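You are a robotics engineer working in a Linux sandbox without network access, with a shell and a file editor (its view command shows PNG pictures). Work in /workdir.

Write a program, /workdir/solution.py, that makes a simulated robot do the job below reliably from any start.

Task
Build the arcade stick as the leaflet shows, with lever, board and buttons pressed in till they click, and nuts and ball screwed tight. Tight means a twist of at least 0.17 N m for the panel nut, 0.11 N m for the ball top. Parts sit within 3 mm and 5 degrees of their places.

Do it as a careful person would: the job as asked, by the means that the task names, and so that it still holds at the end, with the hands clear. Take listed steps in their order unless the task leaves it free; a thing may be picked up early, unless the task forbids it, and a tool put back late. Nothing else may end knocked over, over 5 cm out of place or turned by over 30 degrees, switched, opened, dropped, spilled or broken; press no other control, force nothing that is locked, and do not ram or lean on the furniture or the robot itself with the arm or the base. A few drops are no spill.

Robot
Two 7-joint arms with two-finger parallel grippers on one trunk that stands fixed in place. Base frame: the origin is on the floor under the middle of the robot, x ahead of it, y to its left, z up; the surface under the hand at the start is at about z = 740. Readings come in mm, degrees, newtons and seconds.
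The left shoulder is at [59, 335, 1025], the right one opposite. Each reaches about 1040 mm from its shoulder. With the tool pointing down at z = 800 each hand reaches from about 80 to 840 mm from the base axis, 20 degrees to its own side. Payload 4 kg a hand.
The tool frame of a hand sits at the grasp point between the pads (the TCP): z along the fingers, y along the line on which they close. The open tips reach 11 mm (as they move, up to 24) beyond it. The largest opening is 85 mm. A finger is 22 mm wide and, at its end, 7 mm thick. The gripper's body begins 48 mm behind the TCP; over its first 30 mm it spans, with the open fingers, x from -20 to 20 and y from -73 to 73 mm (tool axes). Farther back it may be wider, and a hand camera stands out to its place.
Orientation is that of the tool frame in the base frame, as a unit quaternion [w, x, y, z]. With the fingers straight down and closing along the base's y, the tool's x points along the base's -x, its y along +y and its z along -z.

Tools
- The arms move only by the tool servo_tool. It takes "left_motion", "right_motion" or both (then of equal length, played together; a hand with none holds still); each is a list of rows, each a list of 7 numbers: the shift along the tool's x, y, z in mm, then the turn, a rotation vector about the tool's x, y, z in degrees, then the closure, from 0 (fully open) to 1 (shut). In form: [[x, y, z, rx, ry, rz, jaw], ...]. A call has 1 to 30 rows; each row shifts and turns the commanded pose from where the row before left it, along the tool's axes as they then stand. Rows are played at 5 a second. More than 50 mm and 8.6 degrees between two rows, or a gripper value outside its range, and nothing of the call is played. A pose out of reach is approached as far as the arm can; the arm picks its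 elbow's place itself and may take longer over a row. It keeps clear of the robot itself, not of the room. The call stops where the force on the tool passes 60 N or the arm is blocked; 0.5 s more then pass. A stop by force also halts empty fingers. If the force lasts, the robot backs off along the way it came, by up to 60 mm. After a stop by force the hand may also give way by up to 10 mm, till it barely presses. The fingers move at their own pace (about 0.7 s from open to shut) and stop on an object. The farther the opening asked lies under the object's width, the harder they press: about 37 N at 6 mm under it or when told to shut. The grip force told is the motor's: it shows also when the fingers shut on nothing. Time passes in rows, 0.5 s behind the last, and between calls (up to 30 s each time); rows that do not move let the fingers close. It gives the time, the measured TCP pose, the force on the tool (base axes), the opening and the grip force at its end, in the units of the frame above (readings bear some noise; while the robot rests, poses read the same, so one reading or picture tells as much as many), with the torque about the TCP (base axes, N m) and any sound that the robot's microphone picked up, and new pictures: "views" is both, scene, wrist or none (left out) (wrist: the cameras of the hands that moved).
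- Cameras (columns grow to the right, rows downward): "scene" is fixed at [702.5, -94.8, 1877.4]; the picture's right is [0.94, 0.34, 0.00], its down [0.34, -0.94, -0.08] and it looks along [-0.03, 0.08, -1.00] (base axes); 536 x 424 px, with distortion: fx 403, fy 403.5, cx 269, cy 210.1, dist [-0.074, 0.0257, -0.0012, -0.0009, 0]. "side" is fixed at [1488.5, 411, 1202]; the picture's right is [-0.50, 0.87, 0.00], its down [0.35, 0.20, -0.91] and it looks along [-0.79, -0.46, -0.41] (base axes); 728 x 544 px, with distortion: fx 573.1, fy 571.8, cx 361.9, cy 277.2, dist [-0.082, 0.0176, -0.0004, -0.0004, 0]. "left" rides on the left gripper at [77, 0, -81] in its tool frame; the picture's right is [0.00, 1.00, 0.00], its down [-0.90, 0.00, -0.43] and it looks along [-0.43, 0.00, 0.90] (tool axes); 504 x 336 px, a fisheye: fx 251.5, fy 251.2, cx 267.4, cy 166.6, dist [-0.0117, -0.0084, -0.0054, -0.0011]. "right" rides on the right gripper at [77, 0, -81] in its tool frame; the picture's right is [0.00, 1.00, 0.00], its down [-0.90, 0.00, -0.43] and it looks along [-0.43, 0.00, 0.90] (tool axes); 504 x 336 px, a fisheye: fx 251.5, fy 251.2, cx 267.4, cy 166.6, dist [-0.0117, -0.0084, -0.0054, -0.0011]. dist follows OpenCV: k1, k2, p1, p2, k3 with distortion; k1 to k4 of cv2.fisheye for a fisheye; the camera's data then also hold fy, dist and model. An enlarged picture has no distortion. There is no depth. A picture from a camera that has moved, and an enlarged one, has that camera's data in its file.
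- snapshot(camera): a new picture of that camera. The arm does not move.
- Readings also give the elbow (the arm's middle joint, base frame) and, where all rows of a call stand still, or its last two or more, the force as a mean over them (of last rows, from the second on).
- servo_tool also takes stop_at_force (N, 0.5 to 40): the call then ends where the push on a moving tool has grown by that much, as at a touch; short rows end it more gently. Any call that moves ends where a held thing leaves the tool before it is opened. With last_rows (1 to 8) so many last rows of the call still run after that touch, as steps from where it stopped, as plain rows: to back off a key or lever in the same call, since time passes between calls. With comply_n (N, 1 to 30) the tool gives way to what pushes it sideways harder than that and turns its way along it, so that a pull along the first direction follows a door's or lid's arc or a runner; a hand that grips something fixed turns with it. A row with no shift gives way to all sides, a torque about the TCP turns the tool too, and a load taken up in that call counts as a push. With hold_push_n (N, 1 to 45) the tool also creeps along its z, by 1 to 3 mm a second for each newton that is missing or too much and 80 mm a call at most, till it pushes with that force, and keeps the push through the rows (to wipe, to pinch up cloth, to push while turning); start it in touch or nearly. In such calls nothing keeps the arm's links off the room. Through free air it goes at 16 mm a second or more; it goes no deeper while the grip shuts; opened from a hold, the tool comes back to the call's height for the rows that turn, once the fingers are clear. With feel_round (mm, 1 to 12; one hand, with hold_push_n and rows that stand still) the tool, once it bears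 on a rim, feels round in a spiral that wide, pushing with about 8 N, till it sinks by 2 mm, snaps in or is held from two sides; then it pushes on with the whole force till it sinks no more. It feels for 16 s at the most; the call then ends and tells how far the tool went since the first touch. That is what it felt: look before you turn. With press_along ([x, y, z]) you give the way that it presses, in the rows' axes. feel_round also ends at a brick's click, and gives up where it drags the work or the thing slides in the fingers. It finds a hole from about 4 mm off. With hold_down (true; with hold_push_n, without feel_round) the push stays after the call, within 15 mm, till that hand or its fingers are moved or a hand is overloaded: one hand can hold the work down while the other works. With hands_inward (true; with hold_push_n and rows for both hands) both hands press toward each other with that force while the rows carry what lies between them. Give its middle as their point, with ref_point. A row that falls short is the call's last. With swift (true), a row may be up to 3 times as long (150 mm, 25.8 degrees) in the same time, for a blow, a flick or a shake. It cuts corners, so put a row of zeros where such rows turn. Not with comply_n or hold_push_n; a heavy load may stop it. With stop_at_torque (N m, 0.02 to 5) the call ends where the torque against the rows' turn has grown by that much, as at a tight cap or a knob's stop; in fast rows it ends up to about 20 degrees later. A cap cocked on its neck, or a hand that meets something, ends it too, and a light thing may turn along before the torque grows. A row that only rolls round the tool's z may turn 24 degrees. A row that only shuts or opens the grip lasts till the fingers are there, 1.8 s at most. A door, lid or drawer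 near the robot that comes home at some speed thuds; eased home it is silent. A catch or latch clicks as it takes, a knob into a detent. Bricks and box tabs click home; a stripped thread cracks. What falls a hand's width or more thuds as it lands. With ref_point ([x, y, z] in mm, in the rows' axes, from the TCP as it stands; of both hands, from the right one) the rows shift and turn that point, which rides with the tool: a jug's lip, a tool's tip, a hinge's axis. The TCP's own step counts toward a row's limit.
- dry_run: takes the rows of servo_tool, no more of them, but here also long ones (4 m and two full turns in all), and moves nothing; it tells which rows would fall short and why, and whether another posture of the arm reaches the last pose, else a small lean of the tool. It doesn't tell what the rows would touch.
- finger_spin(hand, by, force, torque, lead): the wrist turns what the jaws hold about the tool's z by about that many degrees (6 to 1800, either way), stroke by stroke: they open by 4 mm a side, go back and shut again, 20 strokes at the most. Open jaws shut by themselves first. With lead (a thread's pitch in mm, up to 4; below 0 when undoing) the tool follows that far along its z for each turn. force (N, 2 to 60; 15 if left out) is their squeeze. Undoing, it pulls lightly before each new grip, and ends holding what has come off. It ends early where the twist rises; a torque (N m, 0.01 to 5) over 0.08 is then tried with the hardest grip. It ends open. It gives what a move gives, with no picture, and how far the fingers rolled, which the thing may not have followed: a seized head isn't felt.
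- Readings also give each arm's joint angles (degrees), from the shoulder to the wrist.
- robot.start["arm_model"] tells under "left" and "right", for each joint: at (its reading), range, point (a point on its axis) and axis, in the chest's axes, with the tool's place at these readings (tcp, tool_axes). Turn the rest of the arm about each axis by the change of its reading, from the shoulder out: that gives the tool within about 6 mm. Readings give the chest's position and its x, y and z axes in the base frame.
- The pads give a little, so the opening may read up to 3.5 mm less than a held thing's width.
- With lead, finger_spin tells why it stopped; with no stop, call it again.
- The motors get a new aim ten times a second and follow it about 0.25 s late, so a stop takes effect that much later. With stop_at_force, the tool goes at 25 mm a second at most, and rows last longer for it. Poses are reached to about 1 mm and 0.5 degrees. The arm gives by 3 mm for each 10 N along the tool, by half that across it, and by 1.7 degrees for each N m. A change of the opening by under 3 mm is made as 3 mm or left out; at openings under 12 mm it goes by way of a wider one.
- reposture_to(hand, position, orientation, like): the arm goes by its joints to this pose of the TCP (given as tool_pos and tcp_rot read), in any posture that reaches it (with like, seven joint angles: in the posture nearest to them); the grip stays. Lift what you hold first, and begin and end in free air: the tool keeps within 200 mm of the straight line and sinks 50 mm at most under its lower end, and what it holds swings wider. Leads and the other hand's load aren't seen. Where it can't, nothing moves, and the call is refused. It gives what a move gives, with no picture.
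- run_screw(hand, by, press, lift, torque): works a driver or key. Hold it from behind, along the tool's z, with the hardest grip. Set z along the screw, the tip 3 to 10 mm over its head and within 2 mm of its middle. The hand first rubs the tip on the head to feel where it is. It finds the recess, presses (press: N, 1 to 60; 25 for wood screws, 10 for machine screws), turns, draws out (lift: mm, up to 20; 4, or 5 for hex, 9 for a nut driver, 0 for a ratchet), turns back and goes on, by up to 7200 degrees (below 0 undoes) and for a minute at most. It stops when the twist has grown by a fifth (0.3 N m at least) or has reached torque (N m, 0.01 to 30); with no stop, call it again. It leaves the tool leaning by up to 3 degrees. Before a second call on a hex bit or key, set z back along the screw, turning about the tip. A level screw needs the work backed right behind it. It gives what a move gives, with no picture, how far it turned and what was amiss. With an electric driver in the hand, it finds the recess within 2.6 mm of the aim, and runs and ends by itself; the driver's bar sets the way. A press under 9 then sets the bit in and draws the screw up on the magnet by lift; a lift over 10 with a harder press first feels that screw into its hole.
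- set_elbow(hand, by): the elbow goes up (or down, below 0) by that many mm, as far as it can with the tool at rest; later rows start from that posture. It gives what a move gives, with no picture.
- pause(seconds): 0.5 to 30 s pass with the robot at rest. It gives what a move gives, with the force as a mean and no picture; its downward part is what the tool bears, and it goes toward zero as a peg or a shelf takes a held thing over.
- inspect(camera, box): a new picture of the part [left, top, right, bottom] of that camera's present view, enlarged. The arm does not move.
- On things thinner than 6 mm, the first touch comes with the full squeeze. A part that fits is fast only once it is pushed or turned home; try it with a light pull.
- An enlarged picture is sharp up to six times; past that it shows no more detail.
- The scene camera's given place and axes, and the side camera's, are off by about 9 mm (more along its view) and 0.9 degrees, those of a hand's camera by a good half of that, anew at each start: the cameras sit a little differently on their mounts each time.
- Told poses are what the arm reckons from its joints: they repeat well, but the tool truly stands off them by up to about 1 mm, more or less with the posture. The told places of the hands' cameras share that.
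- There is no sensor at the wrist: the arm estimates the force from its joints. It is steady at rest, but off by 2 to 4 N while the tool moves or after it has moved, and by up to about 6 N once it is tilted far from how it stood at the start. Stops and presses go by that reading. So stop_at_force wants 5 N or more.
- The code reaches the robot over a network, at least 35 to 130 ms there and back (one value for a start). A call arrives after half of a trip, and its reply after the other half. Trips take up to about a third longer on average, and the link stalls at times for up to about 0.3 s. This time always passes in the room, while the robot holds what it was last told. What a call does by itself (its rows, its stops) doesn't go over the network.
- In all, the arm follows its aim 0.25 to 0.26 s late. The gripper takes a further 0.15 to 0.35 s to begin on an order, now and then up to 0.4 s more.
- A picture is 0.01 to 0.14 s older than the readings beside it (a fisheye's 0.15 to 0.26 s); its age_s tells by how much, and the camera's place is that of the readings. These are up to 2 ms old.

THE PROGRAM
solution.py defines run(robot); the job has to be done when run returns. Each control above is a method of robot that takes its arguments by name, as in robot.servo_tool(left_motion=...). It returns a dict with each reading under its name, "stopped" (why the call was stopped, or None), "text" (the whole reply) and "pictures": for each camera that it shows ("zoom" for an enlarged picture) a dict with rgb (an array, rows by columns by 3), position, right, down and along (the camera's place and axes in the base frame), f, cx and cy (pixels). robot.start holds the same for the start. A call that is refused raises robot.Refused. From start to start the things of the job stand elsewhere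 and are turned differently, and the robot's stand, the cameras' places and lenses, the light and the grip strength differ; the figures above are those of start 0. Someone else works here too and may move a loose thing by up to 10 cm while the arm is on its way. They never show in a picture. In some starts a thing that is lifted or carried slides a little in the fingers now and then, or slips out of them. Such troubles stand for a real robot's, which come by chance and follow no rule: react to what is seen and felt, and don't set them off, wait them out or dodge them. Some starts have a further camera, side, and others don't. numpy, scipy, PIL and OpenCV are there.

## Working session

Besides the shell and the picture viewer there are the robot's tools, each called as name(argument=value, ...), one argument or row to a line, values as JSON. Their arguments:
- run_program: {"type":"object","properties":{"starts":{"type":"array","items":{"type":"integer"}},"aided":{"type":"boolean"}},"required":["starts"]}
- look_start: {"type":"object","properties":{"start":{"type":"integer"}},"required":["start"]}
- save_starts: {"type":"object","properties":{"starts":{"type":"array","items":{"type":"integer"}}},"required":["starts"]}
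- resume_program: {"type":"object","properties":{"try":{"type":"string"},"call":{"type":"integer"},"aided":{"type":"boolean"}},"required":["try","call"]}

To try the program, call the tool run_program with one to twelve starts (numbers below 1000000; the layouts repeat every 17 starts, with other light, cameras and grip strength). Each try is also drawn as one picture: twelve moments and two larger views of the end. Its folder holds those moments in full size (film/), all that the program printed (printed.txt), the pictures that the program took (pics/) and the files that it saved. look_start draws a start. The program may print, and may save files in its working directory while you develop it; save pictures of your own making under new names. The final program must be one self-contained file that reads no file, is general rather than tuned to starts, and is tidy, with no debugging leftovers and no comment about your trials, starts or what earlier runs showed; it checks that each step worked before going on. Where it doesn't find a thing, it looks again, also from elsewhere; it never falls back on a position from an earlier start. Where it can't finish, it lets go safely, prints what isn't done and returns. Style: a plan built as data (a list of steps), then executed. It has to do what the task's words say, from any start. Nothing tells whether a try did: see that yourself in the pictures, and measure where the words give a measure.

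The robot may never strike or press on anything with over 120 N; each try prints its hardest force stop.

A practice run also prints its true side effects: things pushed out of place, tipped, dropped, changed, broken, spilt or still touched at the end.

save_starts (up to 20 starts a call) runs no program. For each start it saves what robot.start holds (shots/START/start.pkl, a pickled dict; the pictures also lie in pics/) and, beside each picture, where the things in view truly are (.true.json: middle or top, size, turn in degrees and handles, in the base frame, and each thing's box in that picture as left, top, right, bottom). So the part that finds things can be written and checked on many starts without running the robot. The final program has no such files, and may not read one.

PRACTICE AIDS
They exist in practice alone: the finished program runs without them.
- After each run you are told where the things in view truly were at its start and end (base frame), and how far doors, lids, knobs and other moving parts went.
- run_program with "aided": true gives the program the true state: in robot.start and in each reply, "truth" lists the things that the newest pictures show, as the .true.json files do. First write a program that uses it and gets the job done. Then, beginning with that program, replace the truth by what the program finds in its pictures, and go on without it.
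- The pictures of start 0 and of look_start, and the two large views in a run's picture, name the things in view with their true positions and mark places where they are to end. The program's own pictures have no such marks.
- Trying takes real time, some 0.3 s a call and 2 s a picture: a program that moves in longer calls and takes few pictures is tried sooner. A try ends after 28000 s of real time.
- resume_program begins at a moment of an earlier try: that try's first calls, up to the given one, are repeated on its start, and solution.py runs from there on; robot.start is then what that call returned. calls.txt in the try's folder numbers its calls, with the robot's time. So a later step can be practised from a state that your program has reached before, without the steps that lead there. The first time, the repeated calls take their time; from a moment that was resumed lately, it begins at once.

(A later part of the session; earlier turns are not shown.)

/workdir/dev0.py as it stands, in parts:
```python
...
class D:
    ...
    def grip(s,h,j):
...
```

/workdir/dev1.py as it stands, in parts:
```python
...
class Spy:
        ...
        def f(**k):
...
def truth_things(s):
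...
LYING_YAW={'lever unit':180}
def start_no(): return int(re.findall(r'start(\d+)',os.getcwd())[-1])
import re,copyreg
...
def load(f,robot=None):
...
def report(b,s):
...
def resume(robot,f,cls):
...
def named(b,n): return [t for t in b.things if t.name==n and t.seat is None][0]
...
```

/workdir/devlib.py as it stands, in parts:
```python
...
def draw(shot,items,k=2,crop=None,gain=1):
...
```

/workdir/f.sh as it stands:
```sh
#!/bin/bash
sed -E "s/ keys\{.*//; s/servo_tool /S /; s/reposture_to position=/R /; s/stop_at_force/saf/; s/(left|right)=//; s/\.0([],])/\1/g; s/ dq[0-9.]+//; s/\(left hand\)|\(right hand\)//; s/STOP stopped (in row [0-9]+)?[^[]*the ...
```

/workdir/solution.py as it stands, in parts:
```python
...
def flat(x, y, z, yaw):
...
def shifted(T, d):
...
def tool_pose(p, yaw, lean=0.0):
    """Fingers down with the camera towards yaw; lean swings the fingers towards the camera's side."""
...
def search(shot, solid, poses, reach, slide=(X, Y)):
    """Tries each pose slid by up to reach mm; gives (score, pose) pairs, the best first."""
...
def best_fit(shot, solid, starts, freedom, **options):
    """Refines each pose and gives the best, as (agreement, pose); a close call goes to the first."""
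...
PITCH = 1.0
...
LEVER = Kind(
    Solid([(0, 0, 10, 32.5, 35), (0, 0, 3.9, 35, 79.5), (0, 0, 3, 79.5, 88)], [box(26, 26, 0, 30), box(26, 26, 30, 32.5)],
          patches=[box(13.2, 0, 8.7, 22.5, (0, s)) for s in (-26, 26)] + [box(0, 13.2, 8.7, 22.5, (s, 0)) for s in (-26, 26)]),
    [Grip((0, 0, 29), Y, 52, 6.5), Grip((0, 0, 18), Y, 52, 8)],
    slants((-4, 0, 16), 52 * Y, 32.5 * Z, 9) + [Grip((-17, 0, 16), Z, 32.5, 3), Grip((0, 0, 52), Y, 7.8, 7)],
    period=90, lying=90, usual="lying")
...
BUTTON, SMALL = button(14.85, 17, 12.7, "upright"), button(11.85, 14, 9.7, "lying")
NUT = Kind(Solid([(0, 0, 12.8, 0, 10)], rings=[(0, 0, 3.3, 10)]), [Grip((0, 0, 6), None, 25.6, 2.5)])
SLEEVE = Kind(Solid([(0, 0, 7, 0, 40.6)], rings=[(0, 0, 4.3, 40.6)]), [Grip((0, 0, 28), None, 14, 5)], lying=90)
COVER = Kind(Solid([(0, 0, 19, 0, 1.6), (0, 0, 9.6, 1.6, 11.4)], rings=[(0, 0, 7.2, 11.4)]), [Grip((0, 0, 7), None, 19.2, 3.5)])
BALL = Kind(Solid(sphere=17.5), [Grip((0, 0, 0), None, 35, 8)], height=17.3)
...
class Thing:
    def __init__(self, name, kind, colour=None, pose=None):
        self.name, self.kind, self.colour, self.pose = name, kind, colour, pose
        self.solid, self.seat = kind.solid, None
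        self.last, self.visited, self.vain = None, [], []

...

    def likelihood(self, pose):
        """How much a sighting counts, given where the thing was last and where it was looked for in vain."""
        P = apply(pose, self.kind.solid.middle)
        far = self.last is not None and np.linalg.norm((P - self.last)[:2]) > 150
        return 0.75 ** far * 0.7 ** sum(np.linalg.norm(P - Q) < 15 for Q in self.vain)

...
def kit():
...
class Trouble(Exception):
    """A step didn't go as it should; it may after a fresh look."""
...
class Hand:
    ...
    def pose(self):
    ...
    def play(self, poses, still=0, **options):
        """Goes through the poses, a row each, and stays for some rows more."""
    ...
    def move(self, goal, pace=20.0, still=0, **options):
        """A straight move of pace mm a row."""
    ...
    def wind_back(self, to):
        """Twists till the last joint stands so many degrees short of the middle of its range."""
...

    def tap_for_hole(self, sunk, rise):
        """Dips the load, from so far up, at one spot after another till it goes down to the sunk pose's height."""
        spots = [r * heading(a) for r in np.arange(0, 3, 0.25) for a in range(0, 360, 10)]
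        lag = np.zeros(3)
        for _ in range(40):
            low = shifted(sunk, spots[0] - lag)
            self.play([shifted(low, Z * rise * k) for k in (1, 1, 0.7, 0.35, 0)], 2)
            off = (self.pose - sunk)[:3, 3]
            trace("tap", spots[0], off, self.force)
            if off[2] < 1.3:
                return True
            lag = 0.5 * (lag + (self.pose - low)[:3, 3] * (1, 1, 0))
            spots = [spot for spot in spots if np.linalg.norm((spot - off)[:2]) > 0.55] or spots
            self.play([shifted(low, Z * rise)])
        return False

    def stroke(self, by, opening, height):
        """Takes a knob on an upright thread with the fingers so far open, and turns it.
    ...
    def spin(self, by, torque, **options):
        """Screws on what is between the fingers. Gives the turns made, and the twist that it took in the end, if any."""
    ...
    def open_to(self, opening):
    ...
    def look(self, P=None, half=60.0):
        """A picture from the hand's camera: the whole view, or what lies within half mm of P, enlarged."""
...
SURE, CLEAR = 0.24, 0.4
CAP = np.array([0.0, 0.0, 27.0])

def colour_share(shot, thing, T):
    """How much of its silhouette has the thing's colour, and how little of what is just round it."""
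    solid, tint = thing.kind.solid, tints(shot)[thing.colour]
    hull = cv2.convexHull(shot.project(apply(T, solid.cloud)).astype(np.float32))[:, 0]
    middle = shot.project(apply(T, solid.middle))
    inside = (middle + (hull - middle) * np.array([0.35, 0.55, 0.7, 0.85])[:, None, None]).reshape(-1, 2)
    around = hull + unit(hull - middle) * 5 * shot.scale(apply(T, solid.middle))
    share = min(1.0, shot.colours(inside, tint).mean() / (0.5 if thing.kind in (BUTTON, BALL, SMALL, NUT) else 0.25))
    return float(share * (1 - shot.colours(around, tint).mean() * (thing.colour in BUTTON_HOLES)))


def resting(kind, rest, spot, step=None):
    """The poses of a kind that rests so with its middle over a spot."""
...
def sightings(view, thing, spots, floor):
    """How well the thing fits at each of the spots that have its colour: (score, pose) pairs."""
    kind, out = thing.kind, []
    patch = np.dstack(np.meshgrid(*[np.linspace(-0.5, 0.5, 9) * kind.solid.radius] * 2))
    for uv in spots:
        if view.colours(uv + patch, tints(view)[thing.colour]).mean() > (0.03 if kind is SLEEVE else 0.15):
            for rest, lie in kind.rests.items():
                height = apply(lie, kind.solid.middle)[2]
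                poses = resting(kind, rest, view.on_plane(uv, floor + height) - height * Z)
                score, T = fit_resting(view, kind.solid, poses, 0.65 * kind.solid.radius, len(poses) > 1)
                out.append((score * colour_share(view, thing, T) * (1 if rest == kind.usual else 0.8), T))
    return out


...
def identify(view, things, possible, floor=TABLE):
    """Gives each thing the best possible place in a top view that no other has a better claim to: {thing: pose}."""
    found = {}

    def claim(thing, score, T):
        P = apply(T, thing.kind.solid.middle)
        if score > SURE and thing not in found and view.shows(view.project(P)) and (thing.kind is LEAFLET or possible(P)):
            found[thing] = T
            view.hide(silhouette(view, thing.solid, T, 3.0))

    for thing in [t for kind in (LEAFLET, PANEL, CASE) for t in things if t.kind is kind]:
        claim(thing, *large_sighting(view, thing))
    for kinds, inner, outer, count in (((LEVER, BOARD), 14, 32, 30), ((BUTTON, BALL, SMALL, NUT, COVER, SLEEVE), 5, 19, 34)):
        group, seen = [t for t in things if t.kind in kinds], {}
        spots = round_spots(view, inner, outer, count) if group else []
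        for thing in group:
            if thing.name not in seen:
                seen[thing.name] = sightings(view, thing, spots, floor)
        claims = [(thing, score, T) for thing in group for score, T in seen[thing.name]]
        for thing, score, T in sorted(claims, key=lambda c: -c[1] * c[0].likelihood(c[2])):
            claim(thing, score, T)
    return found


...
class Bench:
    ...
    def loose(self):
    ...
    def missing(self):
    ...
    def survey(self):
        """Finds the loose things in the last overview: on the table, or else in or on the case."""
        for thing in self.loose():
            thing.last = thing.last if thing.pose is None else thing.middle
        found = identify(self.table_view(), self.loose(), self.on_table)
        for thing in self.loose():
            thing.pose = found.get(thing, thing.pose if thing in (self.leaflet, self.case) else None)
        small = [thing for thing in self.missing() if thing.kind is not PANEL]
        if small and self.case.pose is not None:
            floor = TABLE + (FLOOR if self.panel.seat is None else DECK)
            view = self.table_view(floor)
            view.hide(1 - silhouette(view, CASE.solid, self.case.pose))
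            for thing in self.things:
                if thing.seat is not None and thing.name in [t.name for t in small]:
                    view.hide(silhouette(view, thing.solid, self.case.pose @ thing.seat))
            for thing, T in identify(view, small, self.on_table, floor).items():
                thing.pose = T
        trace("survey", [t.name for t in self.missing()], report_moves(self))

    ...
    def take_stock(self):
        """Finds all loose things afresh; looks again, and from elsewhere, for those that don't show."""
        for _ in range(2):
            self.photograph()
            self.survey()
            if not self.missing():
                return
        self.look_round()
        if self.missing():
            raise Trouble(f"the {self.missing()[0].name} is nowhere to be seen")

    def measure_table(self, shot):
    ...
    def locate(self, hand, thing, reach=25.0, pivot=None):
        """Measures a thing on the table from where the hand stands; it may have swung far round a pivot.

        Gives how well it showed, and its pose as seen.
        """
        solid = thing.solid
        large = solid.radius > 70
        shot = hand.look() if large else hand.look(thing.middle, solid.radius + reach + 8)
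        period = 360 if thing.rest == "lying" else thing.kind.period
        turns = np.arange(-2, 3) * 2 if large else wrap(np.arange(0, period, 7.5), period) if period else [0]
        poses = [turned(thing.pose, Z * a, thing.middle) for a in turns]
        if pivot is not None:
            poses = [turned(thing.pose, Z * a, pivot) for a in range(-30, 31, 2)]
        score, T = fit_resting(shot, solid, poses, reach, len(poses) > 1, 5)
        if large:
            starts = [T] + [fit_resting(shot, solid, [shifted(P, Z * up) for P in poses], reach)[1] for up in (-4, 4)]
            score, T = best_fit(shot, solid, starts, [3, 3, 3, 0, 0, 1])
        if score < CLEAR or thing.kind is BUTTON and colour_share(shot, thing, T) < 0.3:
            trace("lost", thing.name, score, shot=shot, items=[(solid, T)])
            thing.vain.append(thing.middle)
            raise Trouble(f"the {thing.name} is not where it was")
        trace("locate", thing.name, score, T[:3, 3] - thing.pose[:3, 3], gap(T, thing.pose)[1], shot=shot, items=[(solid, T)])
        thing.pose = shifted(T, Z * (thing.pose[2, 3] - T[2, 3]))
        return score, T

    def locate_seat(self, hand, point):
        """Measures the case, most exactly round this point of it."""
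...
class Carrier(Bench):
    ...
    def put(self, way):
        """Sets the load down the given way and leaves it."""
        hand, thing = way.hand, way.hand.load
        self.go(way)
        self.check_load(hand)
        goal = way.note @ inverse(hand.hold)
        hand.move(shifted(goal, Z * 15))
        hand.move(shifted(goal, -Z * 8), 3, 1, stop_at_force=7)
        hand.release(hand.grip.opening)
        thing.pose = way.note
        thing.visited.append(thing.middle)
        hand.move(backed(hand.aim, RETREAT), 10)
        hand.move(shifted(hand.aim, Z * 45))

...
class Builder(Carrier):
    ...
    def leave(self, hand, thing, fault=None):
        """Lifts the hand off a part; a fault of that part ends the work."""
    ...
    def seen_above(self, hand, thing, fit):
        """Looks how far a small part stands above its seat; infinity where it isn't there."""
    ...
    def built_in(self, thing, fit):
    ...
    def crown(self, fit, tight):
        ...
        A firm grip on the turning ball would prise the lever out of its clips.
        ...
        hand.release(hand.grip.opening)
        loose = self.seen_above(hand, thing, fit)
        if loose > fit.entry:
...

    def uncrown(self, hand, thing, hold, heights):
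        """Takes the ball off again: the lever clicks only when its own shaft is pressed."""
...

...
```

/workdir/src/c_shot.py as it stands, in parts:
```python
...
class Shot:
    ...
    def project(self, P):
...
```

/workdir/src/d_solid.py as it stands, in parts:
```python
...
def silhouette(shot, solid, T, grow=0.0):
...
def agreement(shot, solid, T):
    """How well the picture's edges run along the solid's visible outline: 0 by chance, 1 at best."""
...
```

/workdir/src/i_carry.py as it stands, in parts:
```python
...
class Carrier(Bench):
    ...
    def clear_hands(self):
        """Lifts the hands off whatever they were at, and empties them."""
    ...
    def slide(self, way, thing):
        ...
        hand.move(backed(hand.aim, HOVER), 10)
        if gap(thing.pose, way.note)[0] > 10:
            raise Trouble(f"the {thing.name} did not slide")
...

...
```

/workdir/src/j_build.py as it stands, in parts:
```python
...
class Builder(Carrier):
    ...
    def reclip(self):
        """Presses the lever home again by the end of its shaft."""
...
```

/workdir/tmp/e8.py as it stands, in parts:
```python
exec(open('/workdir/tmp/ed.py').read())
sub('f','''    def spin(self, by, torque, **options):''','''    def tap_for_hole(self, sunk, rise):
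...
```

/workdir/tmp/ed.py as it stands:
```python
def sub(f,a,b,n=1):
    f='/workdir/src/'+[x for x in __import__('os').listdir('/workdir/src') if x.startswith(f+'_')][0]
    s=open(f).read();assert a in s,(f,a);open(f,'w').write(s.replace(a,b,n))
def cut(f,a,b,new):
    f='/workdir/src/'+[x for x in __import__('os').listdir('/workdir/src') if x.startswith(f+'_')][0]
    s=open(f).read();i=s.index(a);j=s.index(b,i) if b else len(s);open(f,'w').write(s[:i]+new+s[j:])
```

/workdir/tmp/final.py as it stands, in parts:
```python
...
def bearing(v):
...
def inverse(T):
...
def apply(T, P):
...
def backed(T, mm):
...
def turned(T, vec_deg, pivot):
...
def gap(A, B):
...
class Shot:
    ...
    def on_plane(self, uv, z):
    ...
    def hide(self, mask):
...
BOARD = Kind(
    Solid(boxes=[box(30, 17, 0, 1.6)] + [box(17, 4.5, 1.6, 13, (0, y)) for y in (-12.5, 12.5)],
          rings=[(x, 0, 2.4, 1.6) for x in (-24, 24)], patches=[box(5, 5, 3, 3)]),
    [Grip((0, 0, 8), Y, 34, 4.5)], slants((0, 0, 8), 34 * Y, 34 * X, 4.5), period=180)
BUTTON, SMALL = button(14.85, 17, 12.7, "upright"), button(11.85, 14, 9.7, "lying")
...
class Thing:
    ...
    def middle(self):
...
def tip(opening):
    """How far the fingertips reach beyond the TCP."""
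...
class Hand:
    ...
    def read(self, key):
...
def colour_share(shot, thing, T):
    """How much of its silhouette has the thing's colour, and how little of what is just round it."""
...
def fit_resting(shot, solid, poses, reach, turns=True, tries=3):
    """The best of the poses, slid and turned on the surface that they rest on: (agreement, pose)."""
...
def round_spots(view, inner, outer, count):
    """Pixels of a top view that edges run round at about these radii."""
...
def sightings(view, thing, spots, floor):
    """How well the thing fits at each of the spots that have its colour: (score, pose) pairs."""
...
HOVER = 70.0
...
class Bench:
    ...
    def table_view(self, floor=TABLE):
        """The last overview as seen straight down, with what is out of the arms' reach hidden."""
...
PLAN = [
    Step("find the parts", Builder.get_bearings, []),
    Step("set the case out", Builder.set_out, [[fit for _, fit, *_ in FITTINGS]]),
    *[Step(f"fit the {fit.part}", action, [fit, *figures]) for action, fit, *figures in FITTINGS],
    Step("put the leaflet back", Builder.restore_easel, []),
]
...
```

```bash
cd /workdir && cat > tmp/t1.py <<'E'
exec(open('/workdir/dev1.py').read())
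b=load('runs/050_start101/s1.pkl');b.__class__=Builder
v=b.table_view()
im=draw(v,[(t.solid,t.pose) for t in b.things if t.pose is not None],1.0,gain=1.0)
a=v.project(np.array([200,-420,740.]));c=v.project(np.array([850,150,740.]))
x0,x1=sorted([int(a[0]),int(c[0])]);y0,y1=sorted([int(a[1]),int(c[1])])
cv2.imwrite('tmp/m.png',np.hstack([im[y0:y1,x0:x1],draw(v,[],1.0,gain=1.0)[y0:y1,x0:x1]]))
print([(t.name,t.middle.round().tolist()) for t in b.things if t.colour=='green'])
E
OMP_NUM_THREADS=1 python3 tmp/t1.py; grep -n "def tints" -A24 src/c_shot.py; grep -n "^TONES" -B1 -A2 src/c_shot.py; grep -n "def outline" -A32 src/d_solid.py
```

```text
[('board', [240.0, -115.0, 746.0]), ('green button', [643.0, 119.0, 757.0]), ('green button', [537.0, -172.0, 757.0])]
113:def tints(shot):
114-    """Per pixel, how much it looks like each of the kit's colours, as against the table round it."""
115-    if "tints" not in shot.fields:
116-        image = np.clip(shot.smooth, 1, 255)
117-        hue, sat, value = cv2.split(cv2.cvtColor(image / 255, cv2.COLOR_RGB2HSV))
118-        woody = (shot.hidden == 0) & (sat > 0.3) & (value > 0.15) & (hue > 14) & (hue < 40)
119-        wood = np.median(hue[woody]) if woody.sum() > 500 else 28.0
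120-        small = cv2.resize(image, None, fx=0.125, fy=0.125, interpolation=cv2.INTER_AREA).astype(np.uint8)
121-        ground = cv2.resize(cv2.medianBlur(small, 15), tuple(shot.size.tolist())) + 1.0
122-        hue = wrap(hue - wood)
123-        out = {"red": ramp(hue, -10, -15) * ramp(hue, -65, -50) * ramp(sat, 0.25, 0.4),
124-               "yellow": ramp(hue, 7, 12) * ramp(hue, 45, 35) * ramp(sat, 0.15, 0.3),
125-               "green": ramp(np.abs(hue - 100), 60, 45) * ramp(sat, 0.12, 0.25),
126-               "blue": ramp(np.abs(wrap(hue + 170)), 40, 25) * ramp(sat, 0.12, 0.25)}
127-        out = {name: tint * ramp(value, 0.05, 0.1) for name, tint in out.items()}
128-        neutral = np.maximum(ramp(sat, 0.42, 0.28), ramp(value, 0.16, 0.1))
129-        out["white"] = ramp(image[..., 2] / ground[..., 2], 1.08, 1.25) * neutral
130-        out["black"] = ramp(image[..., 0] / ground[..., 0], 0.85, 0.7) * neutral
131-        out["brass"] = np.maximum(out["yellow"], out["white"])
132-        out["grey"] = neutral
133-        shot.fields["tints"] = {name: (tint * (shot.hidden == 0)).astype(np.float32) for name, tint in out.items()}
134-    return shot.fields["tints"]
5-# Brightness and two colour differences; these weigh more, so that shadows count for less than things.
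6:TONES = np.array([[12, 12, 12], [60, -60, 0], [30, 30, -60]], np.float32)
7-
8-
105:def outline(shot, solid, T, step=None):
106-    """Where a solid's visible edges fall in a picture: points in space, pixels, normals and weights."""
107-    if step is None:
108-        step = max(3.0 / shot.scale(apply(T, solid.middle)), solid.radius / 100)
109-        step = 2.0 ** round(math.log2(step))
110-    P, D, weight = solid.edges(apply(inverse(T), shot.eye), step)
111-    P, D = apply(T, P), D @ T[:3, :3].T
112-    uv = shot.project(P)
113-    along = shot.project(P + 0.2 * D) - uv
114-    size = np.linalg.norm(along, axis=1)
115-    keep = size > 0.25 * (np.percentile(size, 80) if len(size) else 0)
116-    for blocker, place in shot.blockers:
117-        back = inverse(place)
118-        keep &= ~blocker.hides(apply(back, P), apply(back, shot.eye), 0.8)
119-    return P[keep], uv[keep], unit(along[keep])[:, ::-1] * (1, -1), weight[keep]
120-
121-
122-def silhouette(shot, solid, T, grow=0.0):
123-    mask = np.zeros(shot.hidden.shape, np.uint8)
124-    hull = cv2.convexHull(np.clip(shot.project(apply(T, solid.cloud)), -3000, 3000).round().astype(np.int32))
125-    cv2.fillConvexPoly(mask, hull, 1)
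126-    width = int(round(2 * abs(grow) * shot.scale(apply(T, solid.middle))))
127-    if width:
128-        cv2.polylines(mask, [hull], True, int(grow > 0), min(width, 200))
129-    return mask
130-
131-
132-def doubled(normal):
133-    return np.c_[normal[:, 0] ** 2 - normal[:, 1] ** 2, 2 * normal[:, 0] * normal[:, 1]]
134-
135-
136-def edge_field(shot, blur):
137-    """Per pixel, with a blank border: how clearly an edge runs there, as a vector at twice its normal's angle."""
```

View /workdir/tmp/m.png

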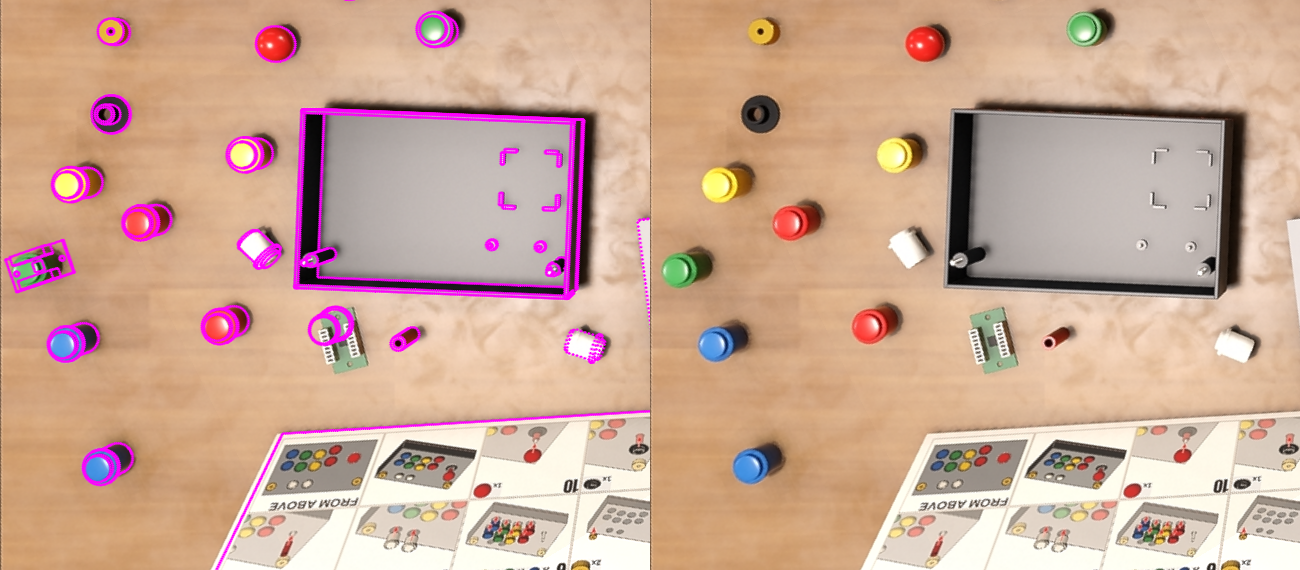

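```bash
cd /workdir && cat > tmp/t1.py <<'E'
exec(open('/workdir/dev1.py').read())
b=load('runs/050_start101/s1.pkl');b.__class__=Builder
v=b.table_view()
for t in b.things[:3]: v.hide(silhouette(v,t.solid,t.pose,3.))
spots=round_spots(v,14,32,30)
B=named(b,'board')
for sc,T in sightings(v,B,spots,740.): print('board',round(sc,2),T[:3,3].round(),round(agreement(v,B.solid,T),2),round(colour_share(v,B,T),2))
print([v.on_plane(u,746.)[:2].round().tolist() for u in spots if np.linalg.norm(v.on_plane(u,746.)[:2]-(543,-188))<60])
tt=truth_things(101)
for t in tt:
    if t.kind in(BOARD,SMALL):
        t.colour='green' if t.kind is BOARD else 'white'
        sc,T=fit_resting(v,t.solid,[t.pose],8);print(t.name,t.middle,sc,colour_share(v,t,T),apply(T,t.solid.middle),bearing(T[:3,2]))
        if t.kind is SMALL:
            sc,T=fit_resting(v,t.solid,[turned(t.pose,Z*180,t.middle)],8);print('  flipped',sc,bearing(T[:3,2]))
S=named(b,'small button');spots=round_spots(v,5,19,34)
for sc,T in sightings(v,S,spots,740.):
    if sc>.2: print('small',round(sc,2),apply(T,S.solid.middle).round(),round(T[2,2],1),round(bearing(T[:3,2])))
E
OMP_NUM_THREADS=1 python3 tmp/t1.py; ls runs/*/s1.pkl; ls tmp/*.pkl runs/*/*.pkl | grep -v "/[sv][0-9]*.pkl" | head -40; python3 mont.py tmp/m.png 4 330 runs/050_start101/v008.jpg runs/050_start101/v009.jpg runs/050_start101/v015.jpg runs/050_start102/v072.jpg
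```

```text
board 0.25 [635. 120. 740.] 0.25 1.0
board 0.35 [ 240. -115.  740.] 0.35 1.0
[[546.0, -191.0]]
encoder board [ 543.  -188.   746.5] 0.7679982084371585 1.0 [ 544.19 -189.78  746.5 ] 0.0
small button [464. -95. 753.] 0.3097138192796049 1.0 [465.3  -97.09 753.  ] -47.75202569873123
  flipped 0.3432849660143424 124.18992724207874
small button [ 783. -191.  753.] 0.3619167755156897 1.0 [ 786.92 -191.74  753.  ] -15.654732753151658
  flipped 0.2816379529396196 152.7165924393083
small 0.22 [640. 120. 757.] 1.0 0
small 0.34 [ 796. -192.  757.] 1.0 0
small 0.36 [ 787. -192.  753.] 0.1 -16
small 0.3 [ 796. -193.  757.] -1.0 0
small 0.27 [ 967. -336.  757.] 1.0 0
small 0.29 [ 991. -348.  753.] 0.1 120
small 0.22 [ 970. -336.  757.] -1.0 0
small 0.21 [469. -91. 757.] 1.0 0
small 0.38 [465. -97. 753.] 0.1 -40
small 0.23 [466. -89. 757.] -1.0 0
small 0.2 [ 901. -428.  757.] 1.0 0
small 0.23 [ 901. -427.  753.] 0.1 103
small 0.28 [1162. -150.  757.] 1.0 0
small 0.29 [1166. -154.  757.] -1.0 0
runs/041_start34/s1.pkl
runs/041_start35/s1.pkl
runs/041_start41/s1.pkl
runs/041_start45/s1.pkl
runs/045_start34/s1.pkl
runs/045_start35/s1.pkl
runs/045_start41/s1.pkl
runs/045_start45/s1.pkl
runs/050_start100/s1.pkl
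runs/050_start101/s1.pkl
runs/050_start102/s1.pkl
runs/050_start103/s1.pkl
runs/006_start11/pics.pkl
runs/007_start11/pics.pkl
runs/009_start13/pics.pkl
runs/011_start17/data.pkl
runs/011_start18/data.pkl
runs/011_start19/data.pkl
runs/011_start20/data.pkl
runs/011_start21/data.pkl
runs/011_start22/data.pkl
runs/013_start3/c0.pkl
runs/013_start3/c1.pkl
runs/013_start3/c2.pkl
runs/016_start3/c3.pkl
runs/016_start3/c4.pkl
runs/018_start3/c1.pkl
runs/019_start3/c2.pkl
runs/019_start3/c3.pkl
runs/020_start3/c4.pkl
runs/020_start3/c5.pkl
runs/021_start3/cal.pkl
tmp/easels.pkl
tmp/fix11.pkl
tmp/found17.pkl
tmp/found18.pkl
tmp/found19.pkl
tmp/found20.pkl
tmp/found21.pkl
tmp/found22.pkl
```

View /workdir/tmp/m.png

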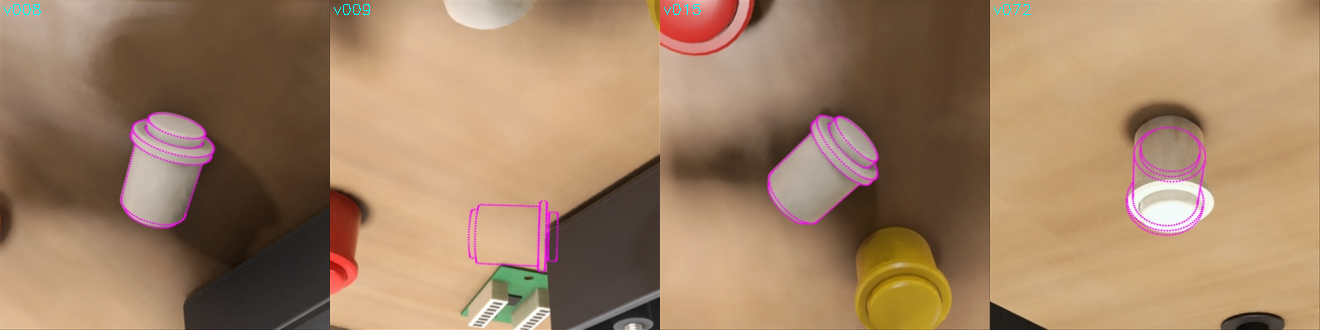

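```bash
cd /workdir && grep -A3 "pinched case" runs/050_start102/log.txt | ./f.sh 260; cat > tmp/e1.py <<'E'
exec(open('/workdir/tmp/ed.py').read())
sub('g','(0.03 if kind is SLEEVE else 0.15)','(0.15 if kind in PLAIN else 0.02)')
sub('g','thing.kind in (BUTTON, BALL, SMALL, NUT)','thing.kind in PLAIN')
sub('g','CAP = np','PLAIN = (BUTTON, BALL, SMALL, NUT)\nCAP = np')
cut('g','    for kinds, inner, outer, count in','    return found','''    claims = []
    for kinds, inner, outer, count in (((LEVER, BOARD), 14, 32, 30), ((*PLAIN, COVER, SLEEVE), 5, 19, 42)):
        group, seen = [t for t in things if t.kind in kinds], {}
        spots = round_spots(view, inner, outer, count) if group else []
        for thing in group:
            if thing.name not in seen:
                seen[thing.name] = sightings(view, thing, spots, floor)
        claims += [(thing, score, T) for thing in group for score, T in seen[thing.name]]
    for thing, score, T in sorted(claims, key=lambda c: -c[1] * c[0].likelihood(c[2]) * c[0].solid.radius ** 0.3):
        claim(thing, score, T)
''')
sub('h','''            thing.pose = found.get(thing, thing.pose if thing in (self.leaflet, self.case) else None)
''','''            T = found.get(thing, thing.pose if thing in (self.leaflet, self.case) else None)
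            thing.pose = next((P for name, P in handled if name == thing.name and T is not None and thing.same_spot(P, T)), T)
''')
sub('h','''        found = identify(self.table_view(), self.loose(), self.on_table)
''','''        handled = [(t.name, t.pose) for t in self.loose() if t.pose is not None and t.pose is t.measured]
        found = identify(self.table_view(), self.loose(), self.on_table)
''')
sub('h','''        small = [thing for thing in self.missing()''','''            thing.measured = None if thing.pose is T else thing.pose
        small = [thing for thing in self.missing()''')
sub('h','''        """Finds the loose things in the last overview: on the table, or else in or on the case."""''','''        """Finds the loose things in the last overview: on the table, or else in or on the case.

        A pose that a hand's camera has measured is kept for as long as the overview bears it out.
        """''')
sub('e','self.last, self.visited, self.vain = None, [], []','self.last, self.measured, self.visited, self.vain = None, None, [], []')
sub('e','''    def likelihood(self''','''    def same_spot(self, A, B):
        return self.solid.radius < 70 and np.linalg.norm(apply(A, self.solid.middle) - apply(B, self.solid.middle)) < 12

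    def likelihood(self''')
cut('h','        period = 360 if thing.rest == "lying" else thing.kind.period\n        turns','        if score < CLEAR or thing.kind is BUTTON','''        if large:
            turns, pivot = (range(-4, 5, 2), thing.middle) if pivot is None else (range(-30, 31, 2), pivot)
            starts = [fit_resting(shot, solid, [shifted(turned(thing.pose, Z * a, pivot), Z * up) for a in turns], reach, True, 4)[1]
                      for up in (0, -4, 4)]
            score, T = best_fit(shot, solid, starts, [3, 3, 3, 0, 0, 1])
        else:
            spot = thing.middle - Z * apply(thing.kind.rests[thing.rest], solid.middle)[2]
            fits = {rest: fit_resting(shot, solid, poses, reach, len(poses) > 1, 5)
                    for rest in thing.kind.rests for poses in [resting(thing.kind, rest, spot, 7.5)]}
            score, T = fits[max(fits, key=lambda rest: fits[rest][0] + 0.1 * (rest == thing.rest))]
            T = thing.nearest_twin(T)
''')
sub('h','''            thing.vain.append(thing.middle)
            raise Trouble(f"the {thing.name} is not where''','''            thing.vain.append(thing.middle)
            thing.measured = None
            raise Trouble(f"the {thing.name} is not where''')
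sub('h','        thing.pose = shifted(T, Z * (thing.pose[2, 3] - T[2, 3]))\n        return score, T','        thing.pose = thing.measured = shifted(T, Z * large * (thing.pose[2, 3] - T[2, 3]))\n        return score, T')
sub('e','''    def likelihood(self''','''    def nearest_twin(self, pose):
        """Of the poses that look the same as this one, that which is turned least from the thing's own."""
        twins = [pose @ flat(0, 0, 0, turn) for turn in range(0, 360, self.kind.period or 2)]
        return max(twins, key=lambda T: (T[:3, :3] * self.pose[:3, :3]).sum())

    def likelihood(self''')
sub('i','        thing.pose = way.note\n        thing.visited','        thing.pose = thing.measured = way.note\n        thing.visited')
sub('h','''        if self.missing():
            raise Trouble(f"the {self.missing()[0].name} is nowhere to be seen")
''','''        for thing in self.missing():
            if thing.solid.radius > 70:
                raise Trouble(f"the {thing.name} is nowhere to be seen")
''')
cut('j','        loose = self.seen_above(hand, thing, fit)','    def uncrown','''        if self.seen_above(hand, thing, fit) > fit.entry:
            raise Trouble(f"the {fit.part} has come off the shaft")
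        heights = seated[2, 3] + fit.home - 2 - PITCH * np.arange(0, 5, 0.9)
        for height in heights[:4]:
            hand.stroke(320, light, height)
        twist, down = 0.0, False
        for _ in range(24):
            if twist >= tight or hand.popped:
                break
            self.centre_on(hand, thing, hold, heights[4])
            hand.open_to(light)
            turns, twist = hand.spin(80, 2.2 * tight if down else 0.04, force=3)
            down = turns < 0.19
        hand.open_to(hand.grip.opening)
        if hand.popped:
            self.uncrown(hand, thing, hold, heights[::-1])
            thing.pose = source
            raise Trouble("the lever has come out of its clips")
        down = self.seen_above(hand, thing, fit) < 3
        self.leave(hand, thing, "does not screw tight" if twist < tight else None if down else "jams")
        self.built_in(thing, fit)

    def centre_on(self, hand, thing, hold, height):
        """Sets the open fingers evenly on both sides of a thing, as they stood when they held it so."""
        hand.open_to(hand.grip.opening)
        hand.wind_back(0)
        hand.move(tool_pose((*hand.aim[:2, 3], height), bearing(hand.aim[:3, 0])), 2)
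        shot = hand.look(apply(hand.pose @ hold, thing.solid.middle), thing.solid.radius + 14)
        T, across = hand.pose @ hold, hand.pose[:3, 1]
        seen = best_fit(shot, thing.solid, [T] + [T for _, T in search(shot, thing.solid, [T], 3)], [2, 2, 4, 0, 0, 0])[1]
        trace("centre", (seen - T)[:3, 3] @ across, (seen - T)[:3, 3], shot=shot, items=[(thing.solid, seen)])
        hand.settle((hand.pose + seen - T)[:3, 3], across)

''')
sub('f','''    def tap_for_hole(''','''    def settle(self, point, along):
        """Bobs the hand, whose joints stick a little, till it stands level with the point along a direction."""
        for _ in range(10):
            short = (point - self.pose[:3, 3]) @ along
            trace("settle", short)
            if abs(short) < 0.16:
                return
            goal = shifted(self.aim, 0.5 * short * along)
            self.play([shifted(goal, Z * 2), goal], 1)

    def tap_for_hole(''')
E
python3 tmp/e1.py; cat st.sh; cat runs/049_start45/solution.py; cat > tmp/t1.py <<'E'
exec(open('/workdir/dev1.py').read())
import multiprocessing as mp
def one(f):
    b=load(f);b.__class__=Builder;b.things=kit();b.leaflet,b.case,b.panel=b.things[:3];b.table=None
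    t0=time.process_time();b.survey()
    return f"{f[5:-7]} {time.process_time()-t0:.0f}s "+report(b,int(re.findall(r'start(\d+)',f)[0]))
trace=lambda *a,**k:None
with mp.get_context('fork').Pool(2) as p:
    for r in p.imap(one,sorted(glob.glob(sys.argv[1]))): print(r)
E
cp tmp/t1.py tmp/resurvey.py; OMP_NUM_THREADS=1 python3 tmp/resurvey.py 'runs/0[45][05]*/s1.pkl'
```

```text
## pinched case 4.00 [-0.2 0. -0.3]
216 t471.3 S 30r[-88.8,51.9,-1,0,0,-10.8]j1.00 saf=30 -> l [584.3,180.9,793.6] F[1.2,-5.4,-0.8] M[-0.51,-0.02,-0.7] w5.5 g43.0  
217 t473.7 S 9r[-26,10.8,0,0,0,-3]j1.00 saf=30 -> l [570.4,206,793.6] F[0.6,-4.8,-0.6] M[-0.44,-0.13,-0.74] w6.0 g43.1  
218 t475.4 S 1r[0,0,0,0,0,0]j0.53 -> l [570.4,206,793.6] F[-0.5,0.5,-0.7] M[-0.25,-0.13,0.21] w40.0 g0.1  
#!/bin/bash
# compact trace: strokes joined on one line
grep "^##" | grep -v "^## sits" | sed -E 's/^## //' | awk '/^stroke/{printf "%s/%s/%s%s ",$2,$3,$4,(/pop/?"P":""); n++; if(n%4==0) print "  "$5,$6,$7; next} {print}' | sed -E 's/([0-9]\.[0-9])[0-9]/\1/g' | cut -c1-${1:-150}
exec(open('/workdir/dev1.py').read())
def run(robot):
    b=resume(robot,'/workdir/runs/045_start45/s19.pkl',Builder);b.robot.n=893
    h=b.hands[0];h.load=None;h.aim=h.pose;h.opening=49.3;h.parked=False;h.sounds=['pop'];h.grip=BALL.grips[0]
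    ball=named(b,'ball');home=ball.pose;solid=b.case.solid;step=PLAN[-2]
    for k in range(4):
        hold=inverse(backed(tool_pose((0,0,0),0),tip(35)-8))
        try: b.uncrown(h,ball,hold,858.4+np.linspace(0,4.6,6))
        except Trouble as e: trace('TROUBLE',e,h.sounds)
        ball.pose=home;ball.seat=None;b.case.solid=solid
        b.clear_hands()
        b.attempt(step)
        trace('CROWNED',k,h.sounds)
        if k<3: h.move(shifted(h.aim,-Z*HOVER),10)
045_start34 15s  lea21/0 cas2/1 pan5/0 lev5/1 boa7/0 sle1 dus2 sma2/12 red2 yel3 gre2 blu1 sma1/7 red0 yel2 gre2 blu3
045_start35 17s  lea18/1 cas4/0 pan5/0 lev8/0 boa4/1 sle1 dus2 sma1/180 red3 yel1 gre3 blu1 sma4/180 red3 yel3 gre2 blu0
045_start41 18s  lea26/0 cas2/1 pan3/1 lev3/0 boa2/-1 sle1 dus2 sma2/180 red2 yel2 gre1 blu1 sma3/8 red4 yel1 gre2 blu1
045_start45 17s  lea23/2 cas1/1 pan4/0 lev4/0 boa3/0 sle3 dus1 sma2/180 red1 yel2 gre1 blu2 sma1/179 red2 yel1 gre1 blu1
050_start100 16s  lea5/0 cas3/0 pan4/0 lev4/0 boa5/0 sle3 dus1 sma3/178 red1 yel3 gre0 blu3 sma3/11 red1 yel2 gre2 blu1
050_start101 18s  lea8/0 cas2/0 pan5/0 lev5/0 boa2/1 sle2 dus0 sma2/15 red2 yel0 gre2 blu3 sma4/8 red0 yel1 gre1 blu1
050_start102 15s  lea21/0 cas4/0 pan8/1 lev7/1 boa9/1 sle3 dus4 sma3/13 red5 yel5 gre1 blu97 sma7/1 red3 yel4 gre3 blu4
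050_start103 14s  lea14/1 cas1/0 pan1/0 lev5/1 boa2/0 sle1 dus1 sma2/179 red1 yel1 gre2 blu1 sma3/178 red1 yel1 gre1 blu1
```

```bash
cd /workdir && grep -B6 "pinched case" runs/050_start102/log.txt | ./f.sh 200; grep "^## case" runs/050_start102/log.txt; sed -n '/^216 /p' runs/050_start102/log.txt | cut -c180-600; grep -n "def between" -A8 src/a_geom.py
```

```text
211 tNone snapshot camera=left pic62
## locate case 0.85 [2.28 4.54 0.63] 1.24 v006
212 t459.8 S 1r[0,0,0,0,0,0]j0.53 cpu2.5 -> l [631.2,94.4,863.4] F[-0.2,0.6,0.1] M[-0.09,-0.17,0.05] w39.5 g0.0  
213 t460.9 S 2r[-3,-1.6,25,0,0,-1.2]j0.53 -> l [633.4,98,838.2] F[-0.3,-0.1,0.5] M[-0.08,-0.2,0.21] w39.5 g0.0  
214 t463.4 S 10r[0,0,45,0,0,0]j0.53 saf=10 -> l [633,97.3,792.9] F[-0.3,0.2,-0.3] M[-0.16,-0.2,0.1] w39.5 g0.0  
215 t464.8 S 1r[0,0,0,0,0,0]j1.00 -> l [633.2,97.2,793.1] F[-0.2,0,-0.3] M[-0.13,-0.23,0.09] w4.0 g40.9  
## pinched case 4.00 [-0.2 0. -0.3]
## case ('left', array([-60., 140.]), np.float64(14.999999999999998)) ['small button', 'red button']
## case None []

79:def between(A, B, s):
80-    R = A[:3, :3] @ rot(s * rotvec(A[:3, :3].T @ B[:3, :3]))
81-    return frame(R, A[:3, 3] + s * (B[:3, 3] - A[:3, 3]))
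82-
83-
84-def gap(A, B):
85-    return np.linalg.norm(A[:3, 3] - B[:3, 3]), np.linalg.norm(rotvec(A[:3, :3].T @ B[:3, :3]))
86-
87-
```

```bash
cd /workdir && python3 - <<'E'
exec(open('/workdir/tmp/ed.py').read())
sub('i','if gap(thing.pose, way.note)[0] > 10:','if gap(thing.pose, way.note)[0] > 22:')
E
cat > solution.py <<'E'
exec(open('/workdir/dev1.py').read())
def run(robot):
    b=resume(robot,'/workdir/runs/050_start103/s19.pkl',Builder)
    for t in b.things: t.measured=None
    ball=named(b,'ball');home=ball.pose;solid=b.case.solid;step=PLAN[-2]
    for k in range(6):
        if any(h.popped for h in b.hands): b.reclip()
        try: step.action(b,*step.arguments)
        except Trouble as e:
            trace('TROUBLE',e);b.clear_hands();continue
        h=[h for h in b.hands if not h.parked][0]
        trace('CROWNED',k,h.sounds)
        if k==5: break
        h.move(shifted(h.aim,-Z*HOVER),10)
        b.uncrown(h,ball,inverse(backed(tool_pose((0,0,0),0),tip(35)-8)),h.aim[2,3]+np.linspace(-1,3.6,6))
        ball.pose=home;ball.seat=None;b.case.solid=solid
        b.clear_hands()
E
grep "checkpoint s19" runs/050_start103/log.txt
```

```text
## checkpoint s19 850
```

resume_program(
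  try="050_start103",
  call=850,
)

```text
start 103: the program crashed; ended at 2140 s after 111 calls; force stops 0; side effects: none; picture: runs/051_start103/film.png
truly, at the start (base frame, mm): arcade stick case middle [670.0, 95.0, 773.0], turned 180.0 degrees; top panel middle [964.0, 155.0, 754.0], turned -163.0 degrees; shaft sleeve middle [228.0, 108.0, 760.0], turned -24.0 degrees; dust cover middle [567.0, 303.0, 746.0], turned -116.0 degrees; lever unit middle [965.0, -228.0, 766.0], turned -14.0 degrees; encoder board middle [754.0, -62.0, 746.0], turned 43.0 degrees; arcade button middle [444.0, 313.0, 757.0], turned 88.0 degrees; arcade button middle [443.0, -62.0, 757.0], turned 68.0 degrees; arcade button middle [385.0, 138.0, 757.0], turned 80.0 degrees; arcade button middle [466.0, 82.0, 757.0], turned -145.0 degrees; arcade button middle [376.0, 255.0, 757.0], turned 67.0 degrees; arcade button middle [613.0, -85.0, 757.0], turned 97.0 degrees; arcade button middle [239.0, -41.0, 757.0], turned 171.0 degrees; arcade button middle [307.0, 28.0, 757.0], turned 31.0 degrees; small button middle [371.0, -13.0, 753.0], turned -159.0 degrees; small button middle [574.0, -37.0, 753.0], turned -180.0 degrees
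truly, at the end (base frame, mm): arcade stick case middle [579.0, 155.0, 773.0], turned -175.0 degrees; top panel middle [578.0, 156.0, 792.0], turned -175.0 degrees; shaft sleeve middle [658.0, 187.0, 804.0], turned -64.0 degrees; dust cover middle [659.0, 188.0, 800.0], turned -110.0 degrees; lever unit middle [659.0, 187.0, 792.0], turned 96.0 degrees; encoder board middle [653.0, 120.0, 760.0], turned -175.0 degrees; arcade button middle [593.0, 214.0, 785.0], turned 92.0 degrees; arcade button middle [597.0, 174.0, 785.0], turned 106.0 degrees; arcade button middle [555.0, 198.0, 785.0], turned 121.0 degrees; arcade button middle [559.0, 158.0, 785.0], turned 105.0 degrees; arcade button middle [516.0, 194.0, 785.0], turned 103.0 degrees; arcade button middle [520.0, 154.0, 785.0], turned 71.0 degrees; arcade button middle [481.0, 157.0, 785.0], turned -96.0 degrees; arcade button middle [477.0, 197.0, 785.0], turned 92.0 degrees; small button middle [526.0, 94.0, 785.0], turned -145.0 degrees; small button middle [565.0, 98.0, 785.0], turned -132.0 degrees
Traceback (most recent call last):
  File "solution.py", line 8, in run
    try: step.action(b,*step.arguments)
         ~~~~~~~~~~~^^^^^^^^^^^^^^^^^^^
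  File "/workdir/src/j_build.py", line 306, in crown
    self.leave(hand, thing, "does not screw tight" if twist < tight else None if down else "jams")
    ~~~~~~~~~~^^^^^^^^^^^^^^^^^^^^^^^^^^^^^^^^^^^^^^^^^^^^^^^^^^^^^^^^^^^^^^^^^^^^^^^^^^^^^^^^^^^^
  File "/workdir/src/j_build.py", line 189, in leave
    raise Defeat(f"the {thing.name} {fault}")
<run_path>.Defeat: the ball does not screw tight
```

```bash
cd /workdir; ./st.sh 170 < runs/051_start103/log.txt | tail -30; tail -22 runs/051_start103/log.txt | ./f.sh 230; sed -n 275,330p src/j_build.py
```

```text
locate case 0.7 [0.6 0.5 3.3] 0.0 v001
seat 0.8 [-1.0 0.3 0. ] [577.5 156.6] -174.9 v002
touch [ 0.4 -0.3 0.8]
pressed [-3.1 0.2 16. ] [ 0.7 -0.7 -0.6] ['pop', 'snap']
locate ball 0.9 [-1.5 -0.2 0. ] 0.0 v003
took ball 34.3 35
locate case 0.8 [ 1.3 -0.2 3.2] 0.1 v004
seat 0.9 [-0.6 -0.2 0. ] [578.2 156.1] -175.0 v005
load ball 0.8 0.4 [-0.4 -0.0 -0. ] [-0. -0. 0.] v006
tap [0. 0. 0.] [ 0.1 -0.1 -0. ] [ 0.2 -1.1 0.4]
built ball 0.9 [0.0 0.1 2.8] [] v007
0.4/-0.7/0.9 0.2/0.4/1.7 -0.5/0.7/1.2 -0.1/-0.0/1.2   [658.2 186.9 863.2
-0.0/0.9/1.0 -0.1/0.5/1.6 -0.0/-2.2/1.5 0.0/-0.7/0.4   [658.3 186.8 862.3
0.0/-0.0/2.1 -0.1/0.4/1.0 0.1/0.5/1.3 -0.0/-1.3/0.4   [658.3 186.9 861.4
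0.1/-0.2/0.0 0.0/2.0/1.1 0.0/-1.1/0.3 0.0/0.1/0.9   [658.3 186.8 860.5
centre 0.1 [-0.1 0.0 -0.3] v008
settle 0.1
spun 80.0  []
centre 0.0 [-0.0 0.0 0.2] v009
settle 0.0
spun 80.0  []
centre -0.2 [-0.2 0.2 -0.3] v010
settle -0.2
settle -0.1
spun 41.0 it has come off its thread and is still held ['pop']
built ball 0.9 [-0.1 -0.1 -0.1] ['pop', 'snap'] v011
## centre 0.02 [-0.07 0.01 0.24] v009
## settle 0.02
948 t2114.5 S 1r[0,0,0,0,0,0]j0.60 -> l [658.2,186.9,859.4] F[-1.3,-0.3,-0.5] M[0.09,-0.1,0.1] w34.8 g2.3  
949 t2123.1 finger_spin by=80 lead=1.0 torque=0.0 force=3 -> l [658.5,187.4,859.5] F[-0.4,-0.4,-0.6] M[0.05,0.06,0.13] w51.3 g0.1  ['fingers rolled: 80.0', 'strokes: 2']
## spun 80.00  []
950 t2124.5 S 1r[0,0,0,0,0,0]j0.42 -> l [658.4,187.4,859.4] F[-0.4,-0.4,-0.6] M[0.04,0.05,0.13] w48.1 g0.0  
951 t2126.5 S 5r[0,0,0,0,-0,-92.7]j0.42 -> l [658.3,186.8,859.6] F[-1.4,-0.2,-1.1] M[0.11,-0.18,0.14] w48.1 g0.1  
952 t2127.3 S 1r[0,-0,-0.1,-0.1,-0.2,0]j0.42 -> l [658.3,186.7,859.6] F[-1.5,0.5,0.1] M[0.04,-0.22,0.14] w48.1 g0.1  
953 t2128.2 S 1r[0,0,0,0,0,0]j0.42 -> l [658.3,186.8,859.4] F[-1.7,0.4,0.3] M[0.02,-0.25,0.16] w48.1 g0.1  
954 tNone inspect camera=left box=[214, 167, 334, 287] pic10
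## centre -0.22 [-0.22 0.24 -0.36] v010
## settle -0.22
955 t2129.6 S 3r[-0,-0.1,-0,0,0,0]j0.42 -> l [658.4,186.9,859.4] F[-1.2,-0.4,-0.3] M[0.18,-0.13,0.24] w48.1 g0.1  
## settle -0.12
956 t2130.8 S 1r[0,0,0,0,0,0]j0.60 -> l [658.4,186.8,859.4] F[-1.2,-0.5,-0.3] M[0.18,-0.13,0.24] w34.8 g1.2  
957 t2135.9 finger_spin by=80 lead=1.0 torque=0.0 force=3 -> l [658.3,186.7,859.3] F[-0.7,-1.6,-2.3] M[0.31,0,-0.02] w34.8 g30.3 STOP it has come off its thread and is still held ['heard: pop', 'fingers rolled: 41.0', 'strokes: 1'
## spun 41.00 it has come off its thread and is still held ['pop']
958 t2137.1 S 1r[0,0,0,0,0,0]j0.42 -> l [658.6,186.7,859.5] F[-0.8,-1.6,-2.3] M[0.29,0.01,-0.01] w49.1 g0.1  ['heard: snap']
959 t2138.0 S 1r[0,0,0,0,0,0]j0.42 -> l [658.6,186.7,859.4] F[-0.8,-1.6,-2.3] M[0.3,0.01,-0.01] w49.1 g0.0  
960 tNone inspect camera=left box=[203, 156, 345, 298] pic11
## built ball 0.92 [-0.1 -0.1 -0.15] ['pop', 'snap'] v011
961 t2140.1 S 6r[-0.4,-0.1,-70,0,0,0]j0.42 -> l [658.4,187.3,930.1] F[0.7,-1.3,-1.5] M[0.33,0.29,-0.03] w49.1 g0.0  

    def crown(self, fit, tight):
        """Lets the ball down onto the shaft, runs it down its thread between barely touching fingers, and tightens it.

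        A firm grip on the turning ball would prise the lever out of its clips.
        """
        hand, seated = self.bring_over(fit)
        thing, hold, source, light = hand.load, hand.hold, hand.load.pose, hand.grip.width - 1.1
        if not hand.tap_for_hole(shifted(seated, Z * fit.home), fit.entry + 3 - fit.home):
            hand.move(shifted(seated, Z * (fit.entry + 30)))
            raise Trouble(f"the {fit.part} does not go onto the shaft")
        hand.release(hand.grip.opening)
        if self.seen_above(hand, thing, fit) > fit.entry:
            raise Trouble(f"the {fit.part} has come off the shaft")
        heights = seated[2, 3] + fit.home - 2 - PITCH * np.arange(0, 5, 0.9)
        for height in heights[:4]:
            hand.stroke(320, light, height)
        twist, down = 0.0, False
        for _ in range(24):
            if twist >= tight or hand.popped:
                break
            self.centre_on(hand, thing, hold, heights[4])
            hand.open_to(light)
            turns, twist = hand.spin(80, 2.2 * tight if down else 0.04, force=3)
            down = turns < 0.19
        hand.open_to(hand.grip.opening)
        if hand.popped:
            self.uncrown(hand, thing, hold, heights[::-1])
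            thing.pose = source
            raise Trouble("the lever has come out of its clips")
        down = self.seen_above(hand, thing, fit) < 3
        self.leave(hand, thing, "does not screw tight" if twist < tight else None if down else "jams")
        self.built_in(thing, fit)

    def centre_on(self, hand, thing, hold, height):
        """Sets the open fingers evenly on both sides of a thing, as they stood when they held it so."""
        hand.open_to(hand.grip.opening)
        hand.wind_back(0)
        hand.move(tool_pose((*hand.aim[:2, 3], height), bearing(hand.aim[:3, 0])), 2)
        shot = hand.look(apply(hand.pose @ hold, thing.solid.middle), thing.solid.radius + 14)
        T, across = hand.pose @ hold, hand.pose[:3, 1]
        seen = best_fit(shot, thing.solid, [T] + [T for _, T in search(shot, thing.solid, [T], 3)], [2, 2, 4, 0, 0, 0])[1]
        trace("centre", (seen - T)[:3, 3] @ across, (seen - T)[:3, 3], shot=shot, items=[(thing.solid, seen)])
        hand.settle((hand.pose + seen - T)[:3, 3], across)

    def uncrown(self, hand, thing, hold, heights):
        """Takes the ball off again: the lever clicks only when its own shaft is pressed."""
        for height in heights:
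            hand.stroke(-320, hand.grip.width - 5, height)
        hand.open_to(0)
        hand.load, hand.hold = thing, hold
        if hand.move(shifted(hand.aim, Z * 25), 2, 1, stop_at_force=9)["stopped"]:
            hand.release(hand.grip.opening)
            self.leave(hand, thing, "does not come off the loose lever")

    def reclip(self):
```

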